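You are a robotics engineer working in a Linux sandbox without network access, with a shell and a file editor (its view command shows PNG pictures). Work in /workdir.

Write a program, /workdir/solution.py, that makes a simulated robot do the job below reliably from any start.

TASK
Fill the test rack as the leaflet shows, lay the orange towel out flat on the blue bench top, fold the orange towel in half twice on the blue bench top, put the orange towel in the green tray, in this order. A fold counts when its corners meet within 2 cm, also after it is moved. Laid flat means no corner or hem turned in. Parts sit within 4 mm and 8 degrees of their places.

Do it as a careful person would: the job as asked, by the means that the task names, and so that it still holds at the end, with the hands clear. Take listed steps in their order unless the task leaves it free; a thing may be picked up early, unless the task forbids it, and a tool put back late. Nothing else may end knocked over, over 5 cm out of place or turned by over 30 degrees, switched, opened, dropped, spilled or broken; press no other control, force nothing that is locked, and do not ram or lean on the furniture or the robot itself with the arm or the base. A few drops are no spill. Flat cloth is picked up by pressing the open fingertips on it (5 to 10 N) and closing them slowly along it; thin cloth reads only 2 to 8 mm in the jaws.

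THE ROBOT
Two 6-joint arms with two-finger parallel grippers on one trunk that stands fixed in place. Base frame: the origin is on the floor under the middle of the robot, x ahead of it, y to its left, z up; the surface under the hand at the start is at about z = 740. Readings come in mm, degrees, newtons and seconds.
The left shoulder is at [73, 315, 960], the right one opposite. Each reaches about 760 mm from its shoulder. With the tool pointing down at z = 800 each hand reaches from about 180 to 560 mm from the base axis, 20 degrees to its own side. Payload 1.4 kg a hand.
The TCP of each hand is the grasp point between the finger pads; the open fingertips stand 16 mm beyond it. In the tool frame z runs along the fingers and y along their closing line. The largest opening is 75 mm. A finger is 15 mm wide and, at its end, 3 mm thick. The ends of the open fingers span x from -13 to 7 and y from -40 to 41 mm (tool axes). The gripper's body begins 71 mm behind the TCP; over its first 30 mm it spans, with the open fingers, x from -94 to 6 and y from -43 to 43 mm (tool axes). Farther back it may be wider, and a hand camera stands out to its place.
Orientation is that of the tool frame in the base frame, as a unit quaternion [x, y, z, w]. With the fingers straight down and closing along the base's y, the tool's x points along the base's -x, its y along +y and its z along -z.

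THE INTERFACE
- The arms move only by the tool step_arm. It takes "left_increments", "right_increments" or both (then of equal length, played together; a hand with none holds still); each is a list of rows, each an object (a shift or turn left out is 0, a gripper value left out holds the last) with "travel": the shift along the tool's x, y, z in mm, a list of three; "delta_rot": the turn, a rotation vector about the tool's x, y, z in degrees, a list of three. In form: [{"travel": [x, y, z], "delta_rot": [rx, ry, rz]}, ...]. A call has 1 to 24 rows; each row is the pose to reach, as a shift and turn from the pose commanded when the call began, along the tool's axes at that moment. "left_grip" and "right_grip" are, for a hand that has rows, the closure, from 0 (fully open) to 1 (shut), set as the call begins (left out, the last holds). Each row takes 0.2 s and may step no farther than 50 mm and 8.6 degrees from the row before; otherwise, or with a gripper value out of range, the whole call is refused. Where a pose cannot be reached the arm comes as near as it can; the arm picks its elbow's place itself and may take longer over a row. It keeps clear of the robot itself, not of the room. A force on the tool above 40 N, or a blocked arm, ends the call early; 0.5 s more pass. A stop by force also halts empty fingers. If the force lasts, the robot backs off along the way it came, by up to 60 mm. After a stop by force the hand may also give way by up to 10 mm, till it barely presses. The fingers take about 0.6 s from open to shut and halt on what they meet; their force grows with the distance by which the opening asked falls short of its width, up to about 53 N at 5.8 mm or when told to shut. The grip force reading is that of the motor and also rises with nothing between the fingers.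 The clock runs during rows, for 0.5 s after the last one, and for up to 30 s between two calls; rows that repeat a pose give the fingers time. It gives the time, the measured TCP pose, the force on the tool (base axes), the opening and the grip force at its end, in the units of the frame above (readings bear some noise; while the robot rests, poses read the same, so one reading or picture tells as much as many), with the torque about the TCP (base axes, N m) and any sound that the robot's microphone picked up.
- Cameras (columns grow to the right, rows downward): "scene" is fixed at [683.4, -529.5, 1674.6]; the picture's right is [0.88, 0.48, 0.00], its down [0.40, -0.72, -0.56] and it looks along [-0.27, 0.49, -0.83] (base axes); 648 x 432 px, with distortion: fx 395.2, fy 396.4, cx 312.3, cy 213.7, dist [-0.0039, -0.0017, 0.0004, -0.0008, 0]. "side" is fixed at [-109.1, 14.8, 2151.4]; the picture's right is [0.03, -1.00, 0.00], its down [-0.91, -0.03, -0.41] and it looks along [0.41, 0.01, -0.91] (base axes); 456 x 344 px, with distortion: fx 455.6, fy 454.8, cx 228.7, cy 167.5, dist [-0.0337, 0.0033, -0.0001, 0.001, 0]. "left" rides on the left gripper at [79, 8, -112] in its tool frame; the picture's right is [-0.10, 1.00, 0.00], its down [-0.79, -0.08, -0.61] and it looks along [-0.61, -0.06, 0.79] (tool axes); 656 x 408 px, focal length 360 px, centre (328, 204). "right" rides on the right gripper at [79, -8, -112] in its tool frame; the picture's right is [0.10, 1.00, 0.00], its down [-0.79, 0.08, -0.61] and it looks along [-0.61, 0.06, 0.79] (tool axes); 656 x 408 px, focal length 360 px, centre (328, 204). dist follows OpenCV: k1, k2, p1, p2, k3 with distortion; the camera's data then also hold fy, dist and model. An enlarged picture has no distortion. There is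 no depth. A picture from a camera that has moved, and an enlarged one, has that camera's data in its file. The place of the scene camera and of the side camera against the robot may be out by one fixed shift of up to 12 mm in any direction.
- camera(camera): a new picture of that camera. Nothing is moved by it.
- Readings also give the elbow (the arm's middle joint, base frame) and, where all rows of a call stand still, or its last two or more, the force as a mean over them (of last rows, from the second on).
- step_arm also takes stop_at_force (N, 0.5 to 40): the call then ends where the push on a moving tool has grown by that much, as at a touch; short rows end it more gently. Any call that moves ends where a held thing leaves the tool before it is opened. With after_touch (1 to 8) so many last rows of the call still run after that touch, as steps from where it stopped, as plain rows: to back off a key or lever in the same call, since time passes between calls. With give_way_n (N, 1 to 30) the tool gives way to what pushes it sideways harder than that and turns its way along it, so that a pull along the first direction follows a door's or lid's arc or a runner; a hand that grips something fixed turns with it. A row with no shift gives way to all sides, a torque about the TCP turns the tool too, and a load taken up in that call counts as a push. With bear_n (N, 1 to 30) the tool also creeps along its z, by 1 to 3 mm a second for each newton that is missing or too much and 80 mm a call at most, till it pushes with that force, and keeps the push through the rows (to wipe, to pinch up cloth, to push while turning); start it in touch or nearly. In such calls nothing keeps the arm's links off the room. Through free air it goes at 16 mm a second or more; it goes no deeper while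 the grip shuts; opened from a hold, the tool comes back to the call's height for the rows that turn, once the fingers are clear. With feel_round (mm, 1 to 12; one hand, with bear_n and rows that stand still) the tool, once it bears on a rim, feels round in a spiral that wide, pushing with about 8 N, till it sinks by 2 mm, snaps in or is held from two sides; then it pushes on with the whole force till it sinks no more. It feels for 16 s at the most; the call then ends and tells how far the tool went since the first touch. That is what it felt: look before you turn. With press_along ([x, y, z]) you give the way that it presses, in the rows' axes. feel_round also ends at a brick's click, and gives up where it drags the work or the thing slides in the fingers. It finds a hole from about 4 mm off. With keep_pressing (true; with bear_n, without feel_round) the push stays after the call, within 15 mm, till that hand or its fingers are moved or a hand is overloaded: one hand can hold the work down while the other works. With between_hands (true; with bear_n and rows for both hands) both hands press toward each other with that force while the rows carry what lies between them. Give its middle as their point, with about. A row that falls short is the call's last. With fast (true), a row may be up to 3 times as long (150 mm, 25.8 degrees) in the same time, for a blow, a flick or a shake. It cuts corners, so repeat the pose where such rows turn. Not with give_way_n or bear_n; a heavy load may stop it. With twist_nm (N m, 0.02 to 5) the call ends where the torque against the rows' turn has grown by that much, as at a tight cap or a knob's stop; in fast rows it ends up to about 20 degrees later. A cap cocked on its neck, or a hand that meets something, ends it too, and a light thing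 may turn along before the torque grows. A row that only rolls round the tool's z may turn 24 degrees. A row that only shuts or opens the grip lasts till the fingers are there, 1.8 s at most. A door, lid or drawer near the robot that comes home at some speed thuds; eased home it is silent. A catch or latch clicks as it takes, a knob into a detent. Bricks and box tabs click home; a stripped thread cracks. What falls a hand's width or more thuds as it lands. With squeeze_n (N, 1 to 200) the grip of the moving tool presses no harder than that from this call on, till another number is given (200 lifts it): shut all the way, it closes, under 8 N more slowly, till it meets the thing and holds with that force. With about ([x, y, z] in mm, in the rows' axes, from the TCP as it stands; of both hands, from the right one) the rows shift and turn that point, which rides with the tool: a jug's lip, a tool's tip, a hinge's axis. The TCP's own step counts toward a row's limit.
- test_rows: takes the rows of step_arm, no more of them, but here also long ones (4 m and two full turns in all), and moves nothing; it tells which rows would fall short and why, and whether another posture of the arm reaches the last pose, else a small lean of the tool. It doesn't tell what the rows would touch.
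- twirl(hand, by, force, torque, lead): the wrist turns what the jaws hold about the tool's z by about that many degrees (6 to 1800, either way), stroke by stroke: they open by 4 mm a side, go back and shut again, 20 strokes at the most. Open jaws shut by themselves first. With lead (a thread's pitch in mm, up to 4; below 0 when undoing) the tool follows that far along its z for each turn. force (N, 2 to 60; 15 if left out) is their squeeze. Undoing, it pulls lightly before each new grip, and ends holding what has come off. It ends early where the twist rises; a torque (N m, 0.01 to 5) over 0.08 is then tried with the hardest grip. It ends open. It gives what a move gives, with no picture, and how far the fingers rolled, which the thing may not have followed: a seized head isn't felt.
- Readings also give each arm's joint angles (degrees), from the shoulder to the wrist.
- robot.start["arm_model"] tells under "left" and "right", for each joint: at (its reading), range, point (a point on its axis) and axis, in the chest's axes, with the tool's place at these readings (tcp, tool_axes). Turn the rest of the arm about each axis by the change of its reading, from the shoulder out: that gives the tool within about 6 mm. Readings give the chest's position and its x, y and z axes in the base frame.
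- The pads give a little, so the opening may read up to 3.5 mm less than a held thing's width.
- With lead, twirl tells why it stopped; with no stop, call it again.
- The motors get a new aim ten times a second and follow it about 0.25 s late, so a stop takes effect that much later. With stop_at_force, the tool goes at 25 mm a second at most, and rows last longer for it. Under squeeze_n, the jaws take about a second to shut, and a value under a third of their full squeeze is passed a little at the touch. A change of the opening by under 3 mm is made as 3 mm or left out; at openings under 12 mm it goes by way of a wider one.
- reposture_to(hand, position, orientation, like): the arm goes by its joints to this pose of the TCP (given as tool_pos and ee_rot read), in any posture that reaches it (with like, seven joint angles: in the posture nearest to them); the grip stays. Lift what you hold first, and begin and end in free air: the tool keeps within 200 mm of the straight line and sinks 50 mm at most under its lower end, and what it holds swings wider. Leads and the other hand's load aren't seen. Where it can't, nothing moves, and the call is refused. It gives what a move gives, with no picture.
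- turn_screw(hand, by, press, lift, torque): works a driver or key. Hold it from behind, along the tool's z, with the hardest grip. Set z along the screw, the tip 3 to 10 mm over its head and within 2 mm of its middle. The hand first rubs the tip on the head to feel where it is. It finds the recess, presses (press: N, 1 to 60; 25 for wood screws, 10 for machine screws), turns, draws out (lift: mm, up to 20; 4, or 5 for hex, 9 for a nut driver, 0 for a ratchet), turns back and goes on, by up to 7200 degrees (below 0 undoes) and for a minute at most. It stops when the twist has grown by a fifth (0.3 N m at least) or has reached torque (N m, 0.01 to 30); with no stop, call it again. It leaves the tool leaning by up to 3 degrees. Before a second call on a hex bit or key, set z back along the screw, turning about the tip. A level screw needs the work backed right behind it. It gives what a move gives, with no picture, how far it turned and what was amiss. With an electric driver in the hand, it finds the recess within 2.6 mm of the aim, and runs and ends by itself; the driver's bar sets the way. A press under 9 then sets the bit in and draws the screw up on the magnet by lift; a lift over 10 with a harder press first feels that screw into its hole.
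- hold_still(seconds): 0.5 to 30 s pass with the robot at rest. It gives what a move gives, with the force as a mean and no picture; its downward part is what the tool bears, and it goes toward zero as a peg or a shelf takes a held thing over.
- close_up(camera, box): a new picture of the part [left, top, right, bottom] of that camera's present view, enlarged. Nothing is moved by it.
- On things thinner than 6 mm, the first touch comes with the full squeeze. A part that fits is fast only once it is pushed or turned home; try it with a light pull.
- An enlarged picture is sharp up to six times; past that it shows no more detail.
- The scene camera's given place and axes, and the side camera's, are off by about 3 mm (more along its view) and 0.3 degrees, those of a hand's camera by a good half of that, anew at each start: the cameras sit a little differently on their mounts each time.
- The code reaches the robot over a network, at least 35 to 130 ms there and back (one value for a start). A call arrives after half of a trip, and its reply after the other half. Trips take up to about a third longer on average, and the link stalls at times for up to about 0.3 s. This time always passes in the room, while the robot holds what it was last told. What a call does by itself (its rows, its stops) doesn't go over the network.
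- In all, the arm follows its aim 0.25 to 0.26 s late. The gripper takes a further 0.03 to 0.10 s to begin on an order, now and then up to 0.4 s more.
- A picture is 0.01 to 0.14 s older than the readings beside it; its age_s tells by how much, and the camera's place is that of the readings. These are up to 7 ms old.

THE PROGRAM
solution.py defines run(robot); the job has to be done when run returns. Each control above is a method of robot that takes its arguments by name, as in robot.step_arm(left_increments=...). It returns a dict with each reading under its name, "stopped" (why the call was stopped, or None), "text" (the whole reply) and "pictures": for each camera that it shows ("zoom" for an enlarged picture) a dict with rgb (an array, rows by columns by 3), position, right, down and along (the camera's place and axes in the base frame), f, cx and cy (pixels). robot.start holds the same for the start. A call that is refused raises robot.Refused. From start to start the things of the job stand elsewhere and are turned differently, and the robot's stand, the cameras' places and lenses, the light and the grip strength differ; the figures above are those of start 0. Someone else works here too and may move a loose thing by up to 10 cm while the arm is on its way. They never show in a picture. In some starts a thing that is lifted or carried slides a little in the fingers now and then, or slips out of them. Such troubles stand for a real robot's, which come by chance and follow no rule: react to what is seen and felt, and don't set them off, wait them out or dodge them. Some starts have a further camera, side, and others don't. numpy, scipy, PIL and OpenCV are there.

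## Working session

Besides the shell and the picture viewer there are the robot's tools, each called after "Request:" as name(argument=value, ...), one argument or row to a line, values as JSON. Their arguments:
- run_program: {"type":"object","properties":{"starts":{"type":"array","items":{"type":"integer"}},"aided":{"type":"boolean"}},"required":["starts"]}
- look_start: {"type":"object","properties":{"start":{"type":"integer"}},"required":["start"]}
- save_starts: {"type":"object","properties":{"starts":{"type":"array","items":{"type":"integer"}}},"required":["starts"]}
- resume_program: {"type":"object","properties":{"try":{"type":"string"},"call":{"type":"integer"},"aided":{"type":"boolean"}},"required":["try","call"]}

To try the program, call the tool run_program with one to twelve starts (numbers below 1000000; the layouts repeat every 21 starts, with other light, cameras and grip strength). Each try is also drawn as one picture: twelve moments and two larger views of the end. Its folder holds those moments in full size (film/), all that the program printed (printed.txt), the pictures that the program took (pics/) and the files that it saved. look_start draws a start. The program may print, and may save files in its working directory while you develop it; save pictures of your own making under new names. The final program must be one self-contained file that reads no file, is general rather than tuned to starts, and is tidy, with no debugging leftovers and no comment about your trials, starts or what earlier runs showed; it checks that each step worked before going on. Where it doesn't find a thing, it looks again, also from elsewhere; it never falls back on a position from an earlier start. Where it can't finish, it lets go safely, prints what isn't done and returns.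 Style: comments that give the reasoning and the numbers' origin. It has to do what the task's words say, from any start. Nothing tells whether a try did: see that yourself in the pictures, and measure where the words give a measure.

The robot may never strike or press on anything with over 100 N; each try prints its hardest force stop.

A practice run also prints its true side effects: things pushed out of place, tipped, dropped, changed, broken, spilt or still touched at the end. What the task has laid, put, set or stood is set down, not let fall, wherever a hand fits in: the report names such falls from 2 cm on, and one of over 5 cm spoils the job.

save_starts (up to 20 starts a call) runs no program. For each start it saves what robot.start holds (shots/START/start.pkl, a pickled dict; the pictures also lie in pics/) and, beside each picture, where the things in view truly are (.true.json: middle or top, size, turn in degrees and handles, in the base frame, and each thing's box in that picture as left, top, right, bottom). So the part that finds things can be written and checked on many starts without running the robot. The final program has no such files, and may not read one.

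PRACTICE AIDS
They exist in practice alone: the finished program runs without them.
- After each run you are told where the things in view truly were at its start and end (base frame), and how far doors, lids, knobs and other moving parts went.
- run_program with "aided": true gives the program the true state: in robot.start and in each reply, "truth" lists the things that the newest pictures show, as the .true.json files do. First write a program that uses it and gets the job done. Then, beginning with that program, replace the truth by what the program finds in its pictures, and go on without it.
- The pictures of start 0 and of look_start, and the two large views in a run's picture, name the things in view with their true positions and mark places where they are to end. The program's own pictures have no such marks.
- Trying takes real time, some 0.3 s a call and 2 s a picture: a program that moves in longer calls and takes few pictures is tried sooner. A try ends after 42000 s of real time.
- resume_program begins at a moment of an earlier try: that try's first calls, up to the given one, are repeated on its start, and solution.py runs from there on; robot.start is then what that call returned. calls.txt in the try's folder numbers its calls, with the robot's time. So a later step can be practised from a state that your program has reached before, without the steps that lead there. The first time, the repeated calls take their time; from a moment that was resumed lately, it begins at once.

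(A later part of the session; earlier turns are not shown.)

Request:
run_program(
  starts=[63,64,65,67,68,69,70,73,74,76,77,80],
  aided=true,
)

```text
start 63: the program ran to its end; ended at 1142 s after 587 calls; force stops 0; side effects: none; picture: runs/015_start63/film.png
truly, at the start (base frame, mm): acidity test bottle middle [392.0, 314.0, 776.0], turned -128.0 degrees; sample vial middle [426.0, 520.0, 770.0], turned -171.0 degrees; ammonia test bottle middle [397.0, 372.0, 776.0], turned 100.0 degrees; sample vial middle [285.0, 208.0, 770.0], turned -103.0 degrees; nitrite test bottle middle [321.0, 422.0, 776.0], turned -164.0 degrees; sample vial middle [501.0, 118.0, 770.0], turned 124.0 degrees; sample cup middle [360.0, 111.0, 765.0], turned 174.0 degrees; orange towel middle [586.0, 337.0, 762.0], its own corners [[588.0, 374.0, 743.0], [655.0, 268.0, 744.0], [582.0, 230.0, 769.0], [496.0, 429.0, 743.0]], 29% lying open; blue bench top top [615.0, -10.0, 740.0], turned -90.0 degrees; green tray top [530.0, -350.0, 744.0], turned -90.0 degrees; test rack middle [345.0, -330.0, 754.0], turned -90.0 degrees
truly, at the end (base frame, mm): acidity test bottle middle [366.0, -262.0, 782.0], turned -115.0 degrees; sample vial middle [322.0, -349.0, 776.0], turned -180.0 degrees; ammonia test bottle middle [366.0, -305.0, 782.0], turned -5.0 degrees; sample vial middle [322.0, -305.0, 776.0], turned -180.0 degrees; nitrite test bottle middle [366.0, -349.0, 782.0], turned 90.0 degrees; sample vial middle [322.0, -262.0, 776.0], turned 90.0 degrees; sample cup middle [344.0, -398.0, 771.0], turned 144.0 degrees; orange towel middle [510.0, 96.0, 751.0], its own corners [[587.0, -103.0, 743.0], [524.0, 263.0, 743.0], [460.0, 263.0,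 743.0], [488.0, -60.0, 744.0]], 49% lying open; blue bench top top [615.0, -10.0, 740.0], turned -90.0 degrees; green tray top [530.0, -350.0, 744.0], turned -90.0 degrees; test rack middle [345.0, -330.0, 754.0], turned -90.0 degrees; towel tray middle [530.0, -350.0, 755.0], turned -90.0 degrees
rack ok

start 64: the program ran to its end; ended at 1100 s after 525 calls; force stops 0; side effects: none; picture: runs/015_start64/film.png
truly, at the start (base frame, mm): acidity test bottle middle [476.0, 260.0, 776.0], turned 53.0 degrees; sample vial middle [406.0, 388.0, 770.0], turned -119.0 degrees; ammonia test bottle middle [444.0, 504.0, 776.0], turned -142.0 degrees; sample vial middle [396.0, 260.0, 770.0], turned -59.0 degrees; nitrite test bottle middle [482.0, 328.0, 776.0], turned -44.0 degrees; sample vial middle [426.0, 136.0, 770.0], turned 92.0 degrees; sample cup middle [548.0, 113.0, 765.0], turned -94.0 degrees; orange towel middle [693.0, 331.0, 762.0], its own corners [[704.0, 366.0, 743.0], [755.0, 250.0, 744.0], [684.0, 229.0, 778.0], [619.0, 435.0, 744.0]], 28% lying open; blue bench top top [715.0, -10.0, 740.0], turned -90.0 degrees; green tray top [630.0, -350.0, 744.0], turned -90.0 degrees; test rack middle [445.0, -330.0, 754.0], turned -90.0 degrees
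truly, at the end (base frame, mm): acidity test bottle middle [467.0, -262.0, 782.0], turned 38.0 degrees; sample vial middle [422.0, -349.0, 776.0], turned -179.0 degrees; ammonia test bottle middle [467.0, -306.0, 782.0], turned 93.0 degrees; sample vial middle [423.0, -305.0, 776.0], turned -90.0 degrees; nitrite test bottle middle [467.0, -350.0, 782.0], turned -165.0 degrees; sample vial middle [422.0, -261.0, 776.0], turned 0.0 degrees; sample cup middle [444.0, -398.0, 771.0], turned 118.0 degrees; orange towel middle [490.0, 34.0, 747.0], its own corners [[396.0, 228.0, 744.0], [369.0, -159.0, 744.0], [617.0, -160.0, 743.0], [614.0, 220.0, 743.0]], 86% lying open; blue bench top top [715.0, -10.0, 740.0], turned -90.0 degrees; green tray top [630.0, -350.0, 744.0], turned -90.0 degrees; test rack middle [445.0, -330.0, 754.0], turned -90.0 degrees
rack ok

start 65: the program ran to its end; ended at 1120 s after 535 calls; force stops 0; side effects: none; picture: runs/015_start65/film.png
truly, at the start (base frame, mm): acidity test bottle middle [346.0, 180.0, 776.0], turned 147.0 degrees; sample vial middle [256.0, 543.0, 770.0], turned -137.0 degrees; ammonia test bottle middle [333.0, 466.0, 776.0], turned -174.0 degrees; sample vial middle [322.0, 677.0, 770.0], turned 18.0 degrees; nitrite test bottle middle [279.0, 426.0, 776.0], turned 30.0 degrees; sample vial middle [294.0, 317.0, 770.0], turned 164.0 degrees; sample cup middle [356.0, 570.0, 765.0], turned 17.0 degrees; orange towel middle [498.0, 417.0, 762.0], its own corners [[495.0, 453.0, 743.0], [575.0, 357.0, 743.0], [509.0, 313.0, 776.0], [394.0, 492.0, 743.0]], 28% lying open; blue bench top top [565.0, 140.0, 740.0], turned -90.0 degrees; green tray top [480.0, -200.0, 744.0], turned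 -90.0 degrees; test rack middle [295.0, -180.0, 754.0], turned -90.0 degrees; towel tray middle [480.0, -200.0, 755.0], turned -90.0 degrees
truly, at the end (base frame, mm): acidity test bottle middle [317.0, -112.0, 782.0], turned 87.0 degrees; sample vial middle [273.0, -156.0, 776.0], turned 180.0 degrees; ammonia test bottle middle [316.0, -155.0, 782.0], turned 80.0 degrees; sample vial middle [272.0, -200.0, 776.0], turned 0.0 degrees; nitrite test bottle middle [316.0, -199.0, 782.0], turned -74.0 degrees; sample vial middle [273.0, -112.0, 776.0], turned 90.0 degrees; sample cup middle [294.0, -249.0, 771.0], turned -90.0 degrees; orange towel middle [481.0, 249.0, 750.0], its own corners [[443.0, 404.0, 743.0], [334.0, 186.0, 743.0], [520.0, 8.0, 766.0], [403.0, 374.0, 764.0]], 51% lying open; blue bench top top [565.0, 140.0, 740.0], turned -90.0 degrees; green tray top [480.0, -200.0, 744.0], turned -90.0 degrees; test strip pack middle [280.0, -895.0, 756.0], turned -89.0 degrees; barley pellet pack middle [365.0, -895.0, 759.0], turned -89.0 degrees
rack ok

start 67: the program ran to its end; ended at 1050 s after 517 calls; force stops 0; side effects: none; picture: runs/015_start67/film.png
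truly, at the start (base frame, mm): acidity test bottle middle [462.0, 262.0, 776.0], turned -80.0 degrees; sample vial middle [420.0, 462.0, 770.0], turned 144.0 degrees; ammonia test bottle middle [367.0, 101.0, 776.0], turned 87.0 degrees; sample vial middle [423.0, 201.0, 770.0], turned -64.0 degrees; nitrite test bottle middle [472.0, 547.0, 776.0], turned 40.0 degrees; sample vial middle [391.0, 532.0, 770.0], turned -61.0 degrees; sample cup middle [347.0, 365.0, 765.0], turned -15.0 degrees; orange towel middle [604.0, 316.0, 761.0], its own corners [[612.0, 355.0, 743.0], [672.0, 245.0, 744.0], [606.0, 212.0, 775.0], [521.0, 414.0, 743.0]], 29% lying open; blue bench top top [665.0, 40.0, 740.0], turned -90.0 degrees; green tray top [580.0, -300.0, 744.0], turned -90.0 degrees; test rack middle [395.0, -280.0, 754.0], turned -90.0 degrees
truly, at the end (base frame, mm): acidity test bottle middle [417.0, -212.0, 782.0], turned -120.0 degrees; sample vial middle [372.0, -255.0, 776.0], turned 90.0 degrees; ammonia test bottle middle [417.0, -256.0, 782.0], turned 87.0 degrees; sample vial middle [373.0, -211.0, 776.0], turned -91.0 degrees; nitrite test bottle middle [417.0, -299.0, 782.0], turned -73.0 degrees; sample vial middle [373.0, -300.0, 776.0], turned -90.0 degrees; sample cup middle [394.0, -349.0, 771.0], turned -134.0 degrees; orange towel middle [452.0, 85.0, 745.0], its own corners [[583.0, 276.0, 743.0], [568.0, -115.0, 748.0], [320.0, -97.0, 745.0], [323.0, 275.0, 744.0]], 89% lying open; blue bench top top [665.0, 40.0, 740.0], turned -90.0 degrees; green tray top [580.0, -300.0, 744.0], turned -90.0 degrees; test rack middle [395.0, -280.0, 754.0], turned -90.0 degrees
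rack ok

start 68: the program ran to its end; ended at 1055 s after 519 calls; force stops 0; side effects: none; picture: runs/015_start68/film.png
truly, at the start (base frame, mm): acidity test bottle middle [274.0, 206.0, 776.0], turned 4.0 degrees; sample vial middle [358.0, 500.0, 770.0], turned -143.0 degrees; ammonia test bottle middle [393.0, 420.0, 776.0], turned 23.0 degrees; sample vial middle [388.0, 197.0, 770.0], turned -143.0 degrees; nitrite test bottle middle [326.0, 398.0, 776.0], turned -82.0 degrees; sample vial middle [452.0, 145.0, 770.0], turned 159.0 degrees; sample cup middle [391.0, 123.0, 765.0], turned -116.0 degrees; orange towel middle [486.0, 238.0, 761.0], its own corners [[498.0, 267.0, 743.0], [546.0, 149.0, 743.0], [466.0, 154.0, 799.0], [413.0, 343.0, 743.0]], 31% lying open; blue bench top top [615.0, -10.0, 740.0], turned -90.0 degrees; green tray top [530.0, -350.0, 744.0], turned -90.0 degrees; test rack middle [345.0, -330.0, 754.0], turned -90.0 degrees
truly, at the end (base frame, mm): acidity test bottle middle [366.0, -261.0, 782.0], turned 122.0 degrees; sample vial middle [322.0, -350.0, 776.0], turned -180.0 degrees; ammonia test bottle middle [366.0, -305.0, 782.0], turned -69.0 degrees; sample vial middle [322.0, -305.0, 776.0], turned 180.0 degrees; nitrite test bottle middle [366.0, -350.0, 782.0], turned 170.0 degrees; sample vial middle [322.0, -261.0, 776.0], turned 90.0 degrees; sample cup middle [344.0, -398.0, 771.0], turned 137.0 degrees; orange towel middle [512.0, -344.0, 764.0], its own corners [[391.0, -345.0, 743.0], [490.0, -406.0, 747.0], [630.0, -426.0, 779.0], [557.0, -420.0, 753.0]], 32% lying open; blue bench top top [615.0, -10.0, 740.0], turned -90.0 degrees; green tray top [530.0, -350.0, 744.0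], turned -90.0 degrees; test rack middle [345.0, -330.0, 754.0], turned -90.0 degrees; towel tray middle [530.0, -350.0, 755.0], turned -90.0 degrees
rack ok

start 69: the program ran to its end; ended at 1094 s after 555 calls; force stops 0; side effects: none; picture: runs/015_start69/film.png
truly, at the start (base frame, mm): acidity test bottle middle [410.0, 327.0, 776.0], turned 109.0 degrees; sample vial middle [481.0, 228.0, 770.0], turned -80.0 degrees; ammonia test bottle middle [402.0, 397.0, 776.0], turned -60.0 degrees; sample vial middle [552.0, 453.0, 770.0], turned 163.0 degrees; nitrite test bottle middle [338.0, 399.0, 776.0], turned -30.0 degrees; sample vial middle [343.0, 250.0, 770.0], turned -100.0 degrees; sample cup middle [478.0, 155.0, 765.0], turned -84.0 degrees; orange towel middle [581.0, 256.0, 763.0], its own corners [[581.0, 293.0, 743.0], [652.0, 190.0, 744.0], [586.0, 150.0, 776.0], [484.0, 340.0, 743.0]], 28% lying open; blue bench top top [665.0, -10.0, 740.0], turned -90.0 degrees; green tray top [580.0, -350.0, 744.0], turned -90.0 degrees; test rack middle [395.0, -330.0, 754.0], turned -90.0 degrees
truly, at the end (base frame, mm): acidity test bottle middle [417.0, -262.0, 782.0], turned 123.0 degrees; sample vial middle [372.0, -262.0, 776.0], turned 180.0 degrees; ammonia test bottle middle [416.0, -305.0, 782.0], turned -166.0 degrees; sample vial middle [373.0, -350.0, 776.0], turned 90.0 degrees; nitrite test bottle middle [416.0, -349.0, 782.0], turned -136.0 degrees; sample vial middle [372.0, -306.0, 776.0], turned 180.0 degrees; sample cup middle [394.0, -398.0, 771.0], turned 157.0 degrees; orange towel middle [460.0, 49.0, 743.0], its own corners [[594.0, 236.0, 754.0], [577.0, -158.0, 748.0], [313.0, -130.0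, 758.0], [325.0, 245.0, 744.0]], 96% lying open; blue bench top top [665.0, -10.0, 740.0], turned -90.0 degrees; green tray top [580.0, -350.0, 744.0], turned -90.0 degrees; test rack middle [395.0, -330.0, 754.0], turned -90.0 degrees
rack ok

start 70: the program ran to its end; ended at 844 s after 434 calls; force stops 0; side effects: none; picture: runs/015_start70/film.png
truly, at the start (base frame, mm): acidity test bottle middle [392.0, 423.0, 776.0], turned -3.0 degrees; sample vial middle [344.0, 184.0, 770.0], turned -156.0 degrees; ammonia test bottle middle [473.0, 205.0, 776.0], turned -54.0 degrees; sample vial middle [558.0, 615.0, 770.0], turned -9.0 degrees; nitrite test bottle middle [386.0, 126.0, 776.0], turned -167.0 degrees; sample vial middle [523.0, 502.0, 770.0], turned 45.0 degrees; sample cup middle [355.0, 370.0, 765.0], turned 155.0 degrees; orange towel middle [573.0, 321.0, 762.0], its own corners [[575.0, 358.0, 743.0], [651.0, 258.0, 743.0], [594.0, 215.0, 750.0], [477.0, 400.0, 743.0]], 30% lying open; blue bench top top [665.0, 40.0, 740.0], turned -90.0 degrees; green tray top [580.0, -300.0, 744.0], turned -90.0 degrees; test rack middle [395.0, -280.0, 754.0], turned -90.0 degrees
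truly, at the end (base frame, mm): acidity test bottle middle [417.0, -212.0, 782.0], turned -33.0 degrees; sample vial middle [373.0, -212.0, 776.0], turned 179.0 degrees; ammonia test bottle middle [416.0, -254.0, 782.0], turned -160.0 degrees; sample vial middle [373.0, -299.0, 776.0], turned 1.0 degrees; nitrite test bottle middle [416.0, -298.0, 782.0], turned 89.0 degrees; sample vial middle [372.0, -255.0, 776.0], turned -90.0 degrees; sample cup middle [394.0, -348.0, 771.0], turned 50.0 degrees; orange towel middle [558.0, -269.0, 761.0], its own corners [[520.0, -163.0, 778.0], [491.0, -184.0, 747.0], [525.0, -181.0, 747.0], [540.0, -174.0, 776.0]], 26% lying open; blue bench top top [665.0, 40.0, 740.0], turned -90.0 degrees; green tray top [580.0, -300.0, 744.0], turned -90.0 degrees; test rack middle [395.0, -280.0, 754.0], turned -90.0 degrees
rack ok

start 73: the program ran to its end; ended at 1107 s after 549 calls; force stops 0; side effects: none; picture: runs/015_start73/film.png
truly, at the start (base frame, mm): acidity test bottle middle [225.0, 126.0, 776.0], turned -117.0 degrees; sample vial middle [259.0, 460.0, 770.0], turned 159.0 degrees; ammonia test bottle middle [340.0, 409.0, 776.0], turned -32.0 degrees; sample vial middle [253.0, 317.0, 770.0], turned 8.0 degrees; nitrite test bottle middle [441.0, 515.0, 776.0], turned 59.0 degrees; sample vial middle [461.0, 207.0, 770.0], turned 161.0 degrees; sample cup middle [351.0, 296.0, 765.0], turned 107.0 degrees; orange towel middle [511.0, 342.0, 761.0], its own corners [[515.0, 373.0, 743.0], [585.0, 258.0, 743.0], [536.0, 230.0, 759.0], [428.0, 428.0, 743.0]], 29% lying open; blue bench top top [565.0, 40.0, 740.0], turned -90.0 degrees; green tray top [480.0, -300.0, 744.0], turned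 -90.0 degrees; test rack middle [295.0, -280.0, 754.0], turned -90.0 degrees; towel tray middle [480.0, -300.0, 755.0], turned -90.0 degrees
truly, at the end (base frame, mm): acidity test bottle middle [317.0, -212.0, 782.0], turned -118.0 degrees; sample vial middle [273.0, -300.0, 776.0], turned 90.0 degrees; ammonia test bottle middle [316.0, -256.0, 782.0], turned -135.0 degrees; sample vial middle [272.0, -256.0, 776.0], turned -91.0 degrees; nitrite test bottle middle [316.0, -299.0, 782.0], turned -46.0 degrees; sample vial middle [273.0, -212.0, 776.0], turned 90.0 degrees; sample cup middle [294.0, -348.0, 771.0], turned -14.0 degrees; orange towel middle [345.0, 41.0, 753.0], its own corners [[282.0, 269.0, 772.0], [266.0, -85.0, 760.0], [408.0, -7.0, 745.0], [471.0, 87.0, 743.0]], 41% lying open; blue bench top top [565.0, 40.0, 740.0], turned -90.0 degrees; green tray top [480.0, -300.0, 744.0], turned -90.0 degrees; test rack middle [295.0, -280.0, 754.0], turned -90.0 degrees; towel tray middle [480.0, -300.0, 755.0], turned -90.0 degrees
rack ok
<run_path>.Trouble: a move ended early: out of reach

start 74: the program ran to its end; ended at 1945 s after 981 calls; force stops 0; side effects: none; picture: runs/015_start74/film.png
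truly, at the start (base frame, mm): acidity test bottle middle [374.0, 316.0, 776.0], turned 13.0 degrees; sample vial middle [373.0, 114.0, 770.0], turned 168.0 degrees; ammonia test bottle middle [458.0, 459.0, 776.0], turned -105.0 degrees; sample vial middle [318.0, 105.0, 770.0], turned -90.0 degrees; nitrite test bottle middle [405.0, 507.0, 776.0], turned -1.0 degrees; sample vial middle [412.0, 453.0, 770.0], turned -168.0 degrees; sample cup middle [451.0, 156.0, 765.0], turned -17.0 degrees; orange towel middle [582.0, 343.0, 762.0], its own corners [[586.0, 371.0, 743.0], [564.0, 222.0, 743.0], [576.0, 238.0, 752.0], [510.0, 436.0, 743.0]], 29% lying open; blue bench top top [615.0, -10.0, 740.0], turned -90.0 degrees; green tray top [530.0, -350.0, 744.0], turned -90.0 degrees; test rack middle [345.0, -330.0, 754.0], turned -90.0 degrees
truly, at the end (base frame, mm): acidity test bottle middle [367.0, -263.0, 782.0], turned -2.0 degrees; sample vial middle [323.0, -262.0, 776.0], turned 0.0 degrees; ammonia test bottle middle [366.0, -306.0, 782.0], turned 164.0 degrees; nitrite test bottle middle [366.0, -350.0, 782.0], turned -105.0 degrees; sample vial middle [322.0, -305.0, 776.0], turned 180.0 degrees; sample cup middle [477.0, 188.0, 757.0], turned 138.0 degrees; orange towel middle [345.0, -11.0, 754.0], its own corners [[284.0, 215.0, 769.0], [271.0, -135.0, 760.0], [322.0, -147.0, 743.0], [451.0, 16.0, 743.0]], 40% lying open; blue bench top top [615.0, -10.0, 740.0], turned -90.0 degrees; green tray top [530.0, -350.0, 744.0], turned -90.0 degrees; test rack middle [345.0, -331.0, 754.0], turned -90.0 degrees; towel tray middle [530.0, -350.0, 755.0], turned -90.0 degrees
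Trying again: the vial does not go into its hole.
Trying again: no room to grip the vial.
Trying again: no vial is to be seen.
Trying again: no vial is to be seen.
Trying again: no vial is to be seen.
Trying again: no vial is to be seen.
Trying again: no vial is to be seen.
Trying again: no vial is to be seen.
Trying again: no vial is to be seen.
Trying again: no vial is to be seen.
Trying again: no vial is to be seen.
Trying again: no vial is to be seen.
RACKFAIL missing in the rack: vial, cup

start 76: the program ran to its end; ended at 976 s after 480 calls; force stops 0; side effects: none; picture: runs/015_start76/film.png
truly, at the start (base frame, mm): acidity test bottle middle [400.0, 319.0, 776.0], turned -92.0 degrees; sample vial middle [217.0, 647.0, 770.0], turned 97.0 degrees; ammonia test bottle middle [262.0, 638.0, 776.0], turned 92.0 degrees; sample vial middle [316.0, 596.0, 770.0], turned 66.0 degrees; nitrite test bottle middle [266.0, 244.0, 776.0], turned 164.0 degrees; sample vial middle [194.0, 238.0, 770.0], turned 86.0 degrees; sample cup middle [279.0, 416.0, 765.0], turned -15.0 degrees; orange towel middle [446.0, 458.0, 762.0], its own corners [[443.0, 495.0, 743.0], [522.0, 398.0, 744.0], [455.0, 357.0, 777.0], [343.0, 535.0, 743.0]], 27% lying open; blue bench top top [515.0, 190.0, 740.0], turned -90.0 degrees; green tray top [430.0, -150.0, 744.0], turned -90.0 degrees; test rack middle [245.0, -130.0, 754.0], turned -90.0 degrees; towel tray middle [430.0, -150.0, 755.0], turned -90.0 degrees
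truly, at the end (base frame, mm): acidity test bottle middle [267.0, -62.0, 782.0], turned -30.0 degrees; sample vial middle [223.0, -150.0, 776.0], turned -90.0 degrees; ammonia test bottle middle [266.0, -106.0, 782.0], turned -15.0 degrees; sample vial middle [223.0, -106.0, 776.0], turned -90.0 degrees; nitrite test bottle middle [266.0, -149.0, 782.0], turned 14.0 degrees; sample vial middle [224.0, -62.0, 776.0], turned 90.0 degrees; sample cup middle [245.0, -199.0, 771.0], turned -168.0 degrees; orange towel middle [436.0, 409.0, 763.0], its own corners [[389.0, 505.0, 758.0], [410.0, 270.0, 747.0], [365.0, 466.0, 743.0], [443.0, 482.0, 743.0]], 25% lying open; blue bench top top [515.0, 190.0, 740.0], turned -90.0 degrees; green tray top [430.0, -150.0, 744.0], turned -90.0 degrees; test strip pack middle [230.0, -845.0, 756.0], turned -89.0 degrees; barley pellet pack middle [315.0, -845.0, 759.0], turned -89.0 degrees; liner patch pack middle [400.0, -845.0, 753.0], turned -91.0 degrees
rack ok

start 77: the program ran to its end; ended at 943 s after 457 calls; force stops 0; side effects: none; picture: runs/015_start77/film.png
truly, at the start (base frame, mm): acidity test bottle middle [353.0, 457.0, 776.0], turned 111.0 degrees; sample vial middle [449.0, 605.0, 770.0], turned -144.0 degrees; ammonia test bottle middle [464.0, 219.0, 776.0], turned 105.0 degrees; sample vial middle [423.0, 321.0, 770.0], turned 82.0 degrees; nitrite test bottle middle [329.0, 140.0, 776.0], turned -63.0 degrees; sample vial middle [387.0, 553.0, 770.0], turned -111.0 degrees; sample cup middle [334.0, 255.0, 765.0], turned 17.0 degrees; orange towel middle [586.0, 375.0, 762.0], its own corners [[586.0, 407.0, 743.0], [651.0, 301.0, 744.0], [578.0, 271.0, 775.0],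 [493.0, 462.0, 743.0]], 27% lying open; blue bench top top [615.0, 90.0, 740.0], turned -90.0 degrees; green tray top [530.0, -250.0, 744.0], turned -90.0 degrees; test rack middle [345.0, -230.0, 754.0], turned -90.0 degrees; towel tray middle [530.0, -250.0, 755.0], turned -90.0 degrees
truly, at the end (base frame, mm): acidity test bottle middle [367.0, -162.0, 782.0], turned 112.0 degrees; sample vial middle [322.0, -249.0, 776.0], turned 90.0 degrees; ammonia test bottle middle [366.0, -205.0, 782.0], turned 0.0 degrees; sample vial middle [323.0, -162.0, 776.0], turned 0.0 degrees; nitrite test bottle middle [367.0, -249.0, 782.0], turned -60.0 degrees; sample vial middle [322.0, -205.0, 776.0], turned 180.0 degrees; sample cup middle [344.0, -299.0, 771.0], turned -89.0 degrees; orange towel middle [514.0, -187.0, 762.0], its own corners [[619.0, -301.0, 786.0], [502.0, -37.0, 745.0], [577.0, -80.0, 743.0], [624.0, -319.0, 749.0]], 35% lying open; blue bench top top [615.0, 90.0, 740.0], turned -90.0 degrees; green tray top [530.0, -250.0, 744.0], turned -90.0 degrees; test rack middle [345.0, -230.0, 754.0], turned -90.0 degrees
rack ok

start 80: the program ran to its end; ended at 1147 s after 572 calls; force stops 0; side effects: none; picture: runs/015_start80/film.png
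truly, at the start (base frame, mm): acidity test bottle middle [520.0, 427.0, 776.0], turned -41.0 degrees; sample vial middle [289.0, 486.0, 770.0], turned 70.0 degrees; ammonia test bottle middle [396.0, 317.0, 776.0], turned -81.0 degrees; sample vial middle [363.0, 187.0, 770.0], turned 166.0 degrees; nitrite test bottle middle [435.0, 438.0, 776.0], turned -155.0 degrees; sample vial middle [306.0, 429.0, 770.0], turned 145.0 degrees; sample cup middle [378.0, 125.0, 765.0], turned 15.0 degrees; orange towel middle [568.0, 288.0, 762.0], its own corners [[568.0, 323.0, 743.0], [645.0, 220.0, 743.0], [572.0, 188.0, 771.0], [470.0, 364.0, 743.0]], 28% lying open; blue bench top top [615.0, -10.0, 740.0], turned -90.0 degrees; green tray top [530.0, -350.0, 744.0], turned -90.0 degrees; test rack middle [345.0, -330.0, 754.0], turned -90.0 degrees
truly, at the end (base frame, mm): acidity test bottle middle [367.0, -262.0, 782.0], turned -118.0 degrees; sample vial middle [322.0, -349.0, 776.0], turned 0.0 degrees; ammonia test bottle middle [366.0, -306.0, 782.0], turned -167.0 degrees; sample vial middle [323.0, -262.0, 776.0], turned 90.0 degrees; nitrite test bottle middle [366.0, -349.0, 782.0], turned 114.0 degrees; sample vial middle [322.0, -306.0, 776.0], turned 180.0 degrees; sample cup middle [345.0, -399.0, 771.0], turned -91.0 degrees; orange towel middle [498.0, 114.0, 749.0], its own corners [[388.0, 204.0, 743.0], [570.0, -114.0, 743.0], [341.0, 41.0, 743.0], [442.0, 265.0, 743.0]], 56% lying open; blue bench top top [615.0, -10.0, 740.0], turned -90.0 degrees; green tray top [530.0, -350.0, 744.0], turned -90.0 degrees; test rack middle [345.0, -330.0, 754.0], turned -90.0 degrees; towel tray middle [530.0, -350.0, 755.0], turned -90.0 degrees
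rack ok
```

```bash
cd /workdir; ls; ls runs | tail -20
```

```text
__pycache__
build.sh
exp
pics
runs
shots
solution.py
src
start0
tools
v
014_start47
014_start49
014_start51
014_start55
014_start57
014_start58
014_start60
014_start62
015_start63
015_start64
015_start65
015_start67
015_start68
015_start69
015_start70
015_start73
015_start74
015_start76
015_start77
015_start80
```

```bash
cd /workdir; cat exp/t3.py; cat exp/dev.py
```

```text
import os, random
R = random.Random(os.urandom(4))
def RELEASE(bench, middle, gap, yaw, way, length):
    kind = R.choice(['press', 18, 40]); say('RELEASE', kind, 'gap', round(gap))
    ends = abreast(middle, gap + 4, 15 if kind == 'press' else kind, yaw); draw_out(bench, ends, way, length)
    if kind == 'press':
        carry(bench, {h: shifted(p, -(10 + give(h, p, 4)) * UP) for h, p in ends.items()}, step=10, free=False)
    let_go(bench, list(SIDE), 60)
def corners(): return np.array(tw()['own_corners'])
def true_flat():
    c = corners(); d = norm(c - np.roll(c, -1, 0)); return d, (d > [375, 258, 375, 258]).all() and c[:, 2].max() < 755
def look_all(bench, tag, z=BENCH_Z + 2.5):
    o = see_towel(bench, list(SIDE), z); r, sides = o.rectangle()
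    for h in SIDE: bench.park(h)
    snap(tag); c = corners()
    gaps = [round(norm(o.border - p[:2]).min()) for p in placed(r, flat(sides / 2 * [(-1, -1), (-1, 1), (1, 1), (1, -1)], 0))]
    say('RECT', tag, r[0][:2], round(heading(r[1][:, 0])), sides, 'area', round(len(o.cells) * 4 / TOWEL.prod(), 3), 'fill', round(len(o.cells) * 4 / sides.prod(), 3), 'gaps', gaps, 'lines', o.lines.sum(), 'sure', round(o.sure.mean(), 2),
        'true', np.int32([norm(c[a] - c[b]) for a, b in ((0, 1), (2, 3), (1, 2), (3, 0), (0, 2), (1, 3))]), tw()['lies_open'])
    return o, r, sides
def take(bench, spots, opening, tag):
    "spots: hand -> (spot, yaw)"
    todo = dict(spots)
    for go in range(3):
        poses = {h: plan_touch(bench, h, s, y, opening) for h, (s, y) in todo.items()}
        if any(p is None for p in poses.values()): raise Trouble('no pose')
        for h, p in poses.items(): bench.travel(h, shifted(p, 60 * UP), opening)
        got = pinch(bench, poses, opening)
        say('take', tag, 'open', opening, [(h, bench.rig.arms[h].width, h in got, round(heading(np.cross(p[1][:, 1], UP)))) for h, p in poses.items()])
        todo = {h: v for h, v in todo.items() if h not in got}; opening = min(opening + 12, 75)
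        if not todo: return snap('took')
    raise Trouble('no catch')
def arc(bench, starts, ends, top):
    mid = {h: shifted(blend(starts[h], ends[h], 0.5), top * UP) for h in starts}
    late = {h: shifted(blend(starts[h], ends[h], 0.9), 0.25 * top * UP) for h in starts}
    carry(bench, mid, late, ends, step=20, free=False); snap('laid')
def fold1(bench, r, sides, kind):
    u, v = r[1].T[:2]; yaw = heading(u); op = 56; say('FOLD1', kind, op)
    if kind == 'mid':
        take(bench, {h: (flat(r[0] + s * (sides[1] / 2 - 22) * v, BENCH_Z + 5), yaw - 90 * s) for h, s in SIDE.items()}, op, 'f1')
        way = -X; middle = DEV['place'] - 50 * X; L = 138 - op / 2; gap = sides[1] - 44
        hang(bench, abreast(middle, gap + 8, 15, 90), way, L + 5); draw_out(bench, abreast(middle, gap + 8, 15, 90), way, L + 25)
    else:
        d = sides[0] / 2 - 18
        take(bench, {h: (flat(r[0] + s * (sides[1] / 2 - 30) * v + d * u, BENCH_Z + 5), yaw - 90 * s) for h, s in SIDE.items()}, op, 'f1')
        st = {h: bench.rig.arms[h].goal for h in SIDE}; e = -sides[0] / 2 + op / 2 + (18 + op / 2) - 4
        ends = {h: held_at(r[0] + s * (sides[1] / 2 - 27) * v + e * u, 22, yaw - 90 * s) for h, s in SIDE.items()}
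        arc(bench, st, ends, 0.75 * (d - e) / 2)
    let_go(bench, list(SIDE))
def fold2(bench, r, sides, kind, open_side):
    u, v = r[1].T[:2]; yaw = heading(u); op = R.choice([56, 72]); off = R.choice([0, 25]); say('FOLD2', kind, op, off)
    if kind == 'mid':
        h = 'right'; take(bench, {h: (flat(r[0] + off * open_side * u, BENCH_Z + 10), yaw)}, op, 'f2')
        ends = {h: held_at(DEV['place'] - 60 * Y, 25, 0)}; L = 200 - op / 2
        hang(bench, ends, -Y, L + 10); draw_out(bench, ends, -Y, L + 25)
    else:
        h = 'left'; d = sides[1] / 2 - op / 2 + 8
        take(bench, {h: (flat(r[0] + d * v + off * open_side * u, BENCH_Z + 10), yaw)}, op, 'f2')
        e = -sides[1] / 2 + op / 2 + (op - 8) - 6
        arc(bench, {h: bench.rig.arms[h].goal}, {h: held_at(r[0] + e * v + off * open_side * u, 32, yaw)}, 0.75 * (d - e) / 2)
    let_go(bench, [h])
def transfer(bench, r, sides, open_x, open_y):
    u, v = r[1].T[:2]; yaw = heading(u); kind = R.choice(['spine', 'ends', 'corners', 'side']); op = R.choice([56, 72]); h = 'right'
    tray = flat(bench.tray.mean(0)); say('TRANSFER', kind, op)
    local, closing, way = {'spine': ([0, -open_y * (sides[1] / 2 - 25)], 0, -open_y * Y), 'ends': ([0, open_y * (sides[1] / 2 - 28)], 0, open_y * Y),
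        'corners': ([open_x * (sides[0] / 2 - op / 2 - 10), open_y * (sides[1] / 2 - 28)], 90, open_y * Y), 'side': ([open_x * (sides[0] / 2 - 25), 0], 90, open_x * X)}[kind]
    local = flat(local, 0); take(bench, {h: (flat(placed(r, local), BENCH_Z + 18), yaw + closing)}, op, 'tr')
    L = abs(way[:2]) @ sides - 25; ends = {h: held_at(tray + local, 45, closing)}
    DEV['mid'] = tray + [0, 100, 60]
    g = bench.rig.arms[h].goal; carry(bench, {h: shifted(g, (L + 90) * UP - 0.5 * L * way)}, free=False)
    hi = at_height(ends[h][0] - (L - 5) * way, BENCH_Z + L + 110); carry(bench, {h: (hi, ends[h][1])}, free=False); snap('hang')
    carry(bench, {h: (at_height(hi, BENCH_Z + L + 25), ends[h][1])}, ends, step=20, free=False); snap('laid')
    let_go(bench, [h]); bench.park(h); snap('tray'); c = corners(); say('INTRAY', np.int32([norm(c[a] - c[b]) for a, b in ((0, 1), (2, 3), (1, 2), (3, 0), (0, 2), (1, 3))]))
def late(): return time.time() - DEV['t0'] > DEV['limit']
def spread(bench, place):
    o = see_towel(bench, list(SIDE)); way = 0 * X; laid = 0
    for go in range(7):
        try:
            hem = open_hem(o, way) if laid < 3 else None
            if hem:
                pair, way = hem; say('REFINE', way); laid += 1
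                for h in SIDE: pinch_corner(bench, h, o, pair[h], 180 * (way[0] > 0))
            else:
                say('OPEN'); laid = 0; open_up(bench, place, o); way = -X
            lay_flat(bench, place, way)
        except Exception as t:
            say('TROUBLE', t if isinstance(t, Trouble) else traceback.format_exc()[-600:]); put_down(bench, place)
        o, r, sides = look_all(bench, 'flat')
        if true_flat()[1] and laid: keep('flat'); return r, sides
        if late(): return
def towel(bench):
    place = work_place(bench); DEV['place'] = place; say('place', place)
    while not late():
        DEV['mid'] = place + 60 * UP
        got = spread(bench, place)
        if not got: return
        try:
            k1 = R.choice(['mid', 'mid', 'mid', 'hem']); fold1(bench, *got, k1); o, r, sides = look_all(bench, 'fold1', BENCH_Z + 5); keep('fold1')
            if sides[0] > 190 or sides[0] < 110: continue
            ox = 1 if k1 == 'mid' else -1
            k2 = R.choice(['mid', 'end']); fold2(bench, r, sides, k2, ox); o, r, sides = look_all(bench, 'fold2', BENCH_Z + 10); keep('fold2')
            if sides[1] > 250 or sides[1] < 170 or sides[0] > 185: continue
            return transfer(bench, r, sides, ox, 1 if k2 == 'mid' else -1)
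        except Exception as t:
            say('TROUBLE', t if isinstance(t, Trouble) else traceback.format_exc()[-600:]); put_down(bench, place)
def main(robot):
    bench = Bench(Rig(robot)); DEV.update(rig=bench.rig, t0=time.time(), bench=bench, limit=5400)
    bench.get_ready(); say("rack", bench.rack[0], *[arm.errors for arm in bench.rig.arms.values()])
    try: fill_rack(bench); print('rack ok')
    except Trouble as t: say('RACKFAIL', t); print('RACKFAIL', t); free_hands(bench)
    keep('racked'); towel(bench)


# ---- dev only
import pickle, time, traceback
np.set_printoptions(precision=1, suppress=True, linewidth=200)
LOG = []
class Logged:
    def __init__(s, robot):
        s.r = robot; s.start = robot.start; s.Refused = robot.Refused; s.t0 = time.time()
        LOG.append(dict(call='start', args={}, reply=dict(robot.start)))
    def __getattr__(s, name):
        def f(**k):
            try: r = getattr(s.r, name)(**k)
            except s.r.Refused as e:
                LOG.append(dict(call=name, args=k, refused=str(e))); raise
            q = dict(r)
            if q.get('pictures'): q['pictures'] = {c: dict(p, rgb=cv2.imencode('.jpg', p['rgb'], [cv2.IMWRITE_JPEG_QUALITY, 96, cv2.IMWRITE_JPEG_SAMPLING_FACTOR, cv2.IMWRITE_JPEG_SAMPLING_FACTOR_444])[1].tobytes()) for c, p in q['pictures'].items()}
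            LOG.append(dict(call=name, args=k, reply=q)); return r
        return f
def ncalls(): return sum(1 for l in LOG if 'reply' in l) - 1
def note(tag, **k):
    LOG.append(dict(note=tag, n=ncalls(), **k))
def say(*a):
    t = [l['reply']['time'] for l in LOG if 'reply' in l and 'time' in l['reply']][-1]
    with open('say.txt', 'a') as f: print(f'[{ncalls()} {t:.0f}s]', *a, file=f)
def truth(name):
    return [t for t in LOG[0]['reply']['truth'] if name in t['name']]
def run(robot):
    try: main(Logged(robot))
    except Exception:
        say(traceback.format_exc()[-900:]); print(traceback.format_exc().splitlines()[-1][:150])
    finally:
        pickle.dump(LOG, open('log.pkl', 'wb'))
DEV = {}
def snap(tag, cam=None):
    rig = DEV.get('rig')
    if rig is None: return
    for cam in ([cam] if cam else list(rig.fixed)[:DEV.get('cams', 1)]):
        c = DEV.get('mid', np.array([450, 150, 800.]))
        rig.look(cam, c + np.array([(x, y, z) for x in (-220, 220) for y in (-280, 280) for z in (-60, 200 if tag == 'hang' else 0)])); note('snap-' + tag)
    t = tw()
    say('snap', tag, np.int32(t['own_corners']).tolist(), t['lies_open'], 'w', [a.width for a in rig.arms.values()], 'wall', int(time.time() - DEV['t0']))
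def tw():
    for l in LOG[::-1]:
        for t in (l.get('reply') or {}).get('truth') or []:
            if t['name'] == 'orange towel': return t
def clear(bench):
    rig = bench.rig; h = 'left'
    items = {tuple(t['centre']): t for t in LOG[0]['reply']['truth'] if t['name'].startswith('sample') or 'bottle' in t['name']}
    b = truth('blue bench')[0]['top']; bench.park('right')
    for c, t in sorted(items.items(), key=lambda a: -a[0][1]):
        c = np.array(c); yaw = heading(c - shoulder(h))
        if 'vial' in t['name']: yaw = yaw + wrap(t['yaw'] - yaw, 90)
        if c[1] > b[1] + 500: continue
        try:
            if c[0] < 300: yaw += 90 if yaw < 0 else -90
            g = leaning(bench, h, (at_height(c, 780), tool_axes(yaw))); up = shifted(g, 100 * UP)
            bench.travel(h, up, 52); carry(bench, {h: g}, step=45); rig.grip([h], 0, 1)
            d = np.array([max(b[0] - 420, 130), max(b[1] + 500, 600), 900.]) if b[0] > 540 else np.array([200, b[1] + 700, 900.])
            carry(bench, {h: up}, step=45); bench.travel(h, (d, tool_axes(70))); rig.grip([h], 50, 1)
        except Trouble as t:
            say('clear', c, t); rig.jump(h, PARKED[h]); rig.grip([h], 50, 1)
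def quick(robot):
    bench = Bench(Rig(robot)); DEV.update(rig=bench.rig, t0=time.time())
    bench.get_ready(); say("rack", bench.rack[0], *[arm.errors for arm in bench.rig.arms.values()])
    bench.survey('left', lambda: True); bench.items = []; bench.place_leaflet()
    bench.racked = {hole: Item(kind, (flat(hole, -22), np.eye(3))) for kind, hole in STEPS}
    clear(bench); bench.park('left')
    return bench

class Saver(pickle.Pickler):
    def persistent_id(s, o): return o.__name__ if isinstance(o, type) and globals().get(o.__name__) is o else None
class Loader(pickle.Unpickler):
    def persistent_load(s, n): return globals()[n]
def keep(tag, **k):
    "checkpoint for resume_program"
    b = DEV['bench']; r = b.rig.robot; b.rig.robot = None
    try:
        with open(f'cp{ncalls() + DEV.get("base", 0)}.pkl', 'wb') as f: Saver(f).dump(dict(bench=b, tints=BENCH_TINTS, tag=tag, **k))
        say('CHECKPOINT', tag)
    except Exception as e: say('no checkpoint', e)
    b.rig.robot = r
def restore(robot, path):
    c = Loader(open(path, 'rb')).load(); b = c['bench']; b.rig.robot = robot; BENCH_TINTS.update(c['tints'])
    DEV.update(rig=b.rig, t0=time.time(), bench=b); return b
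```

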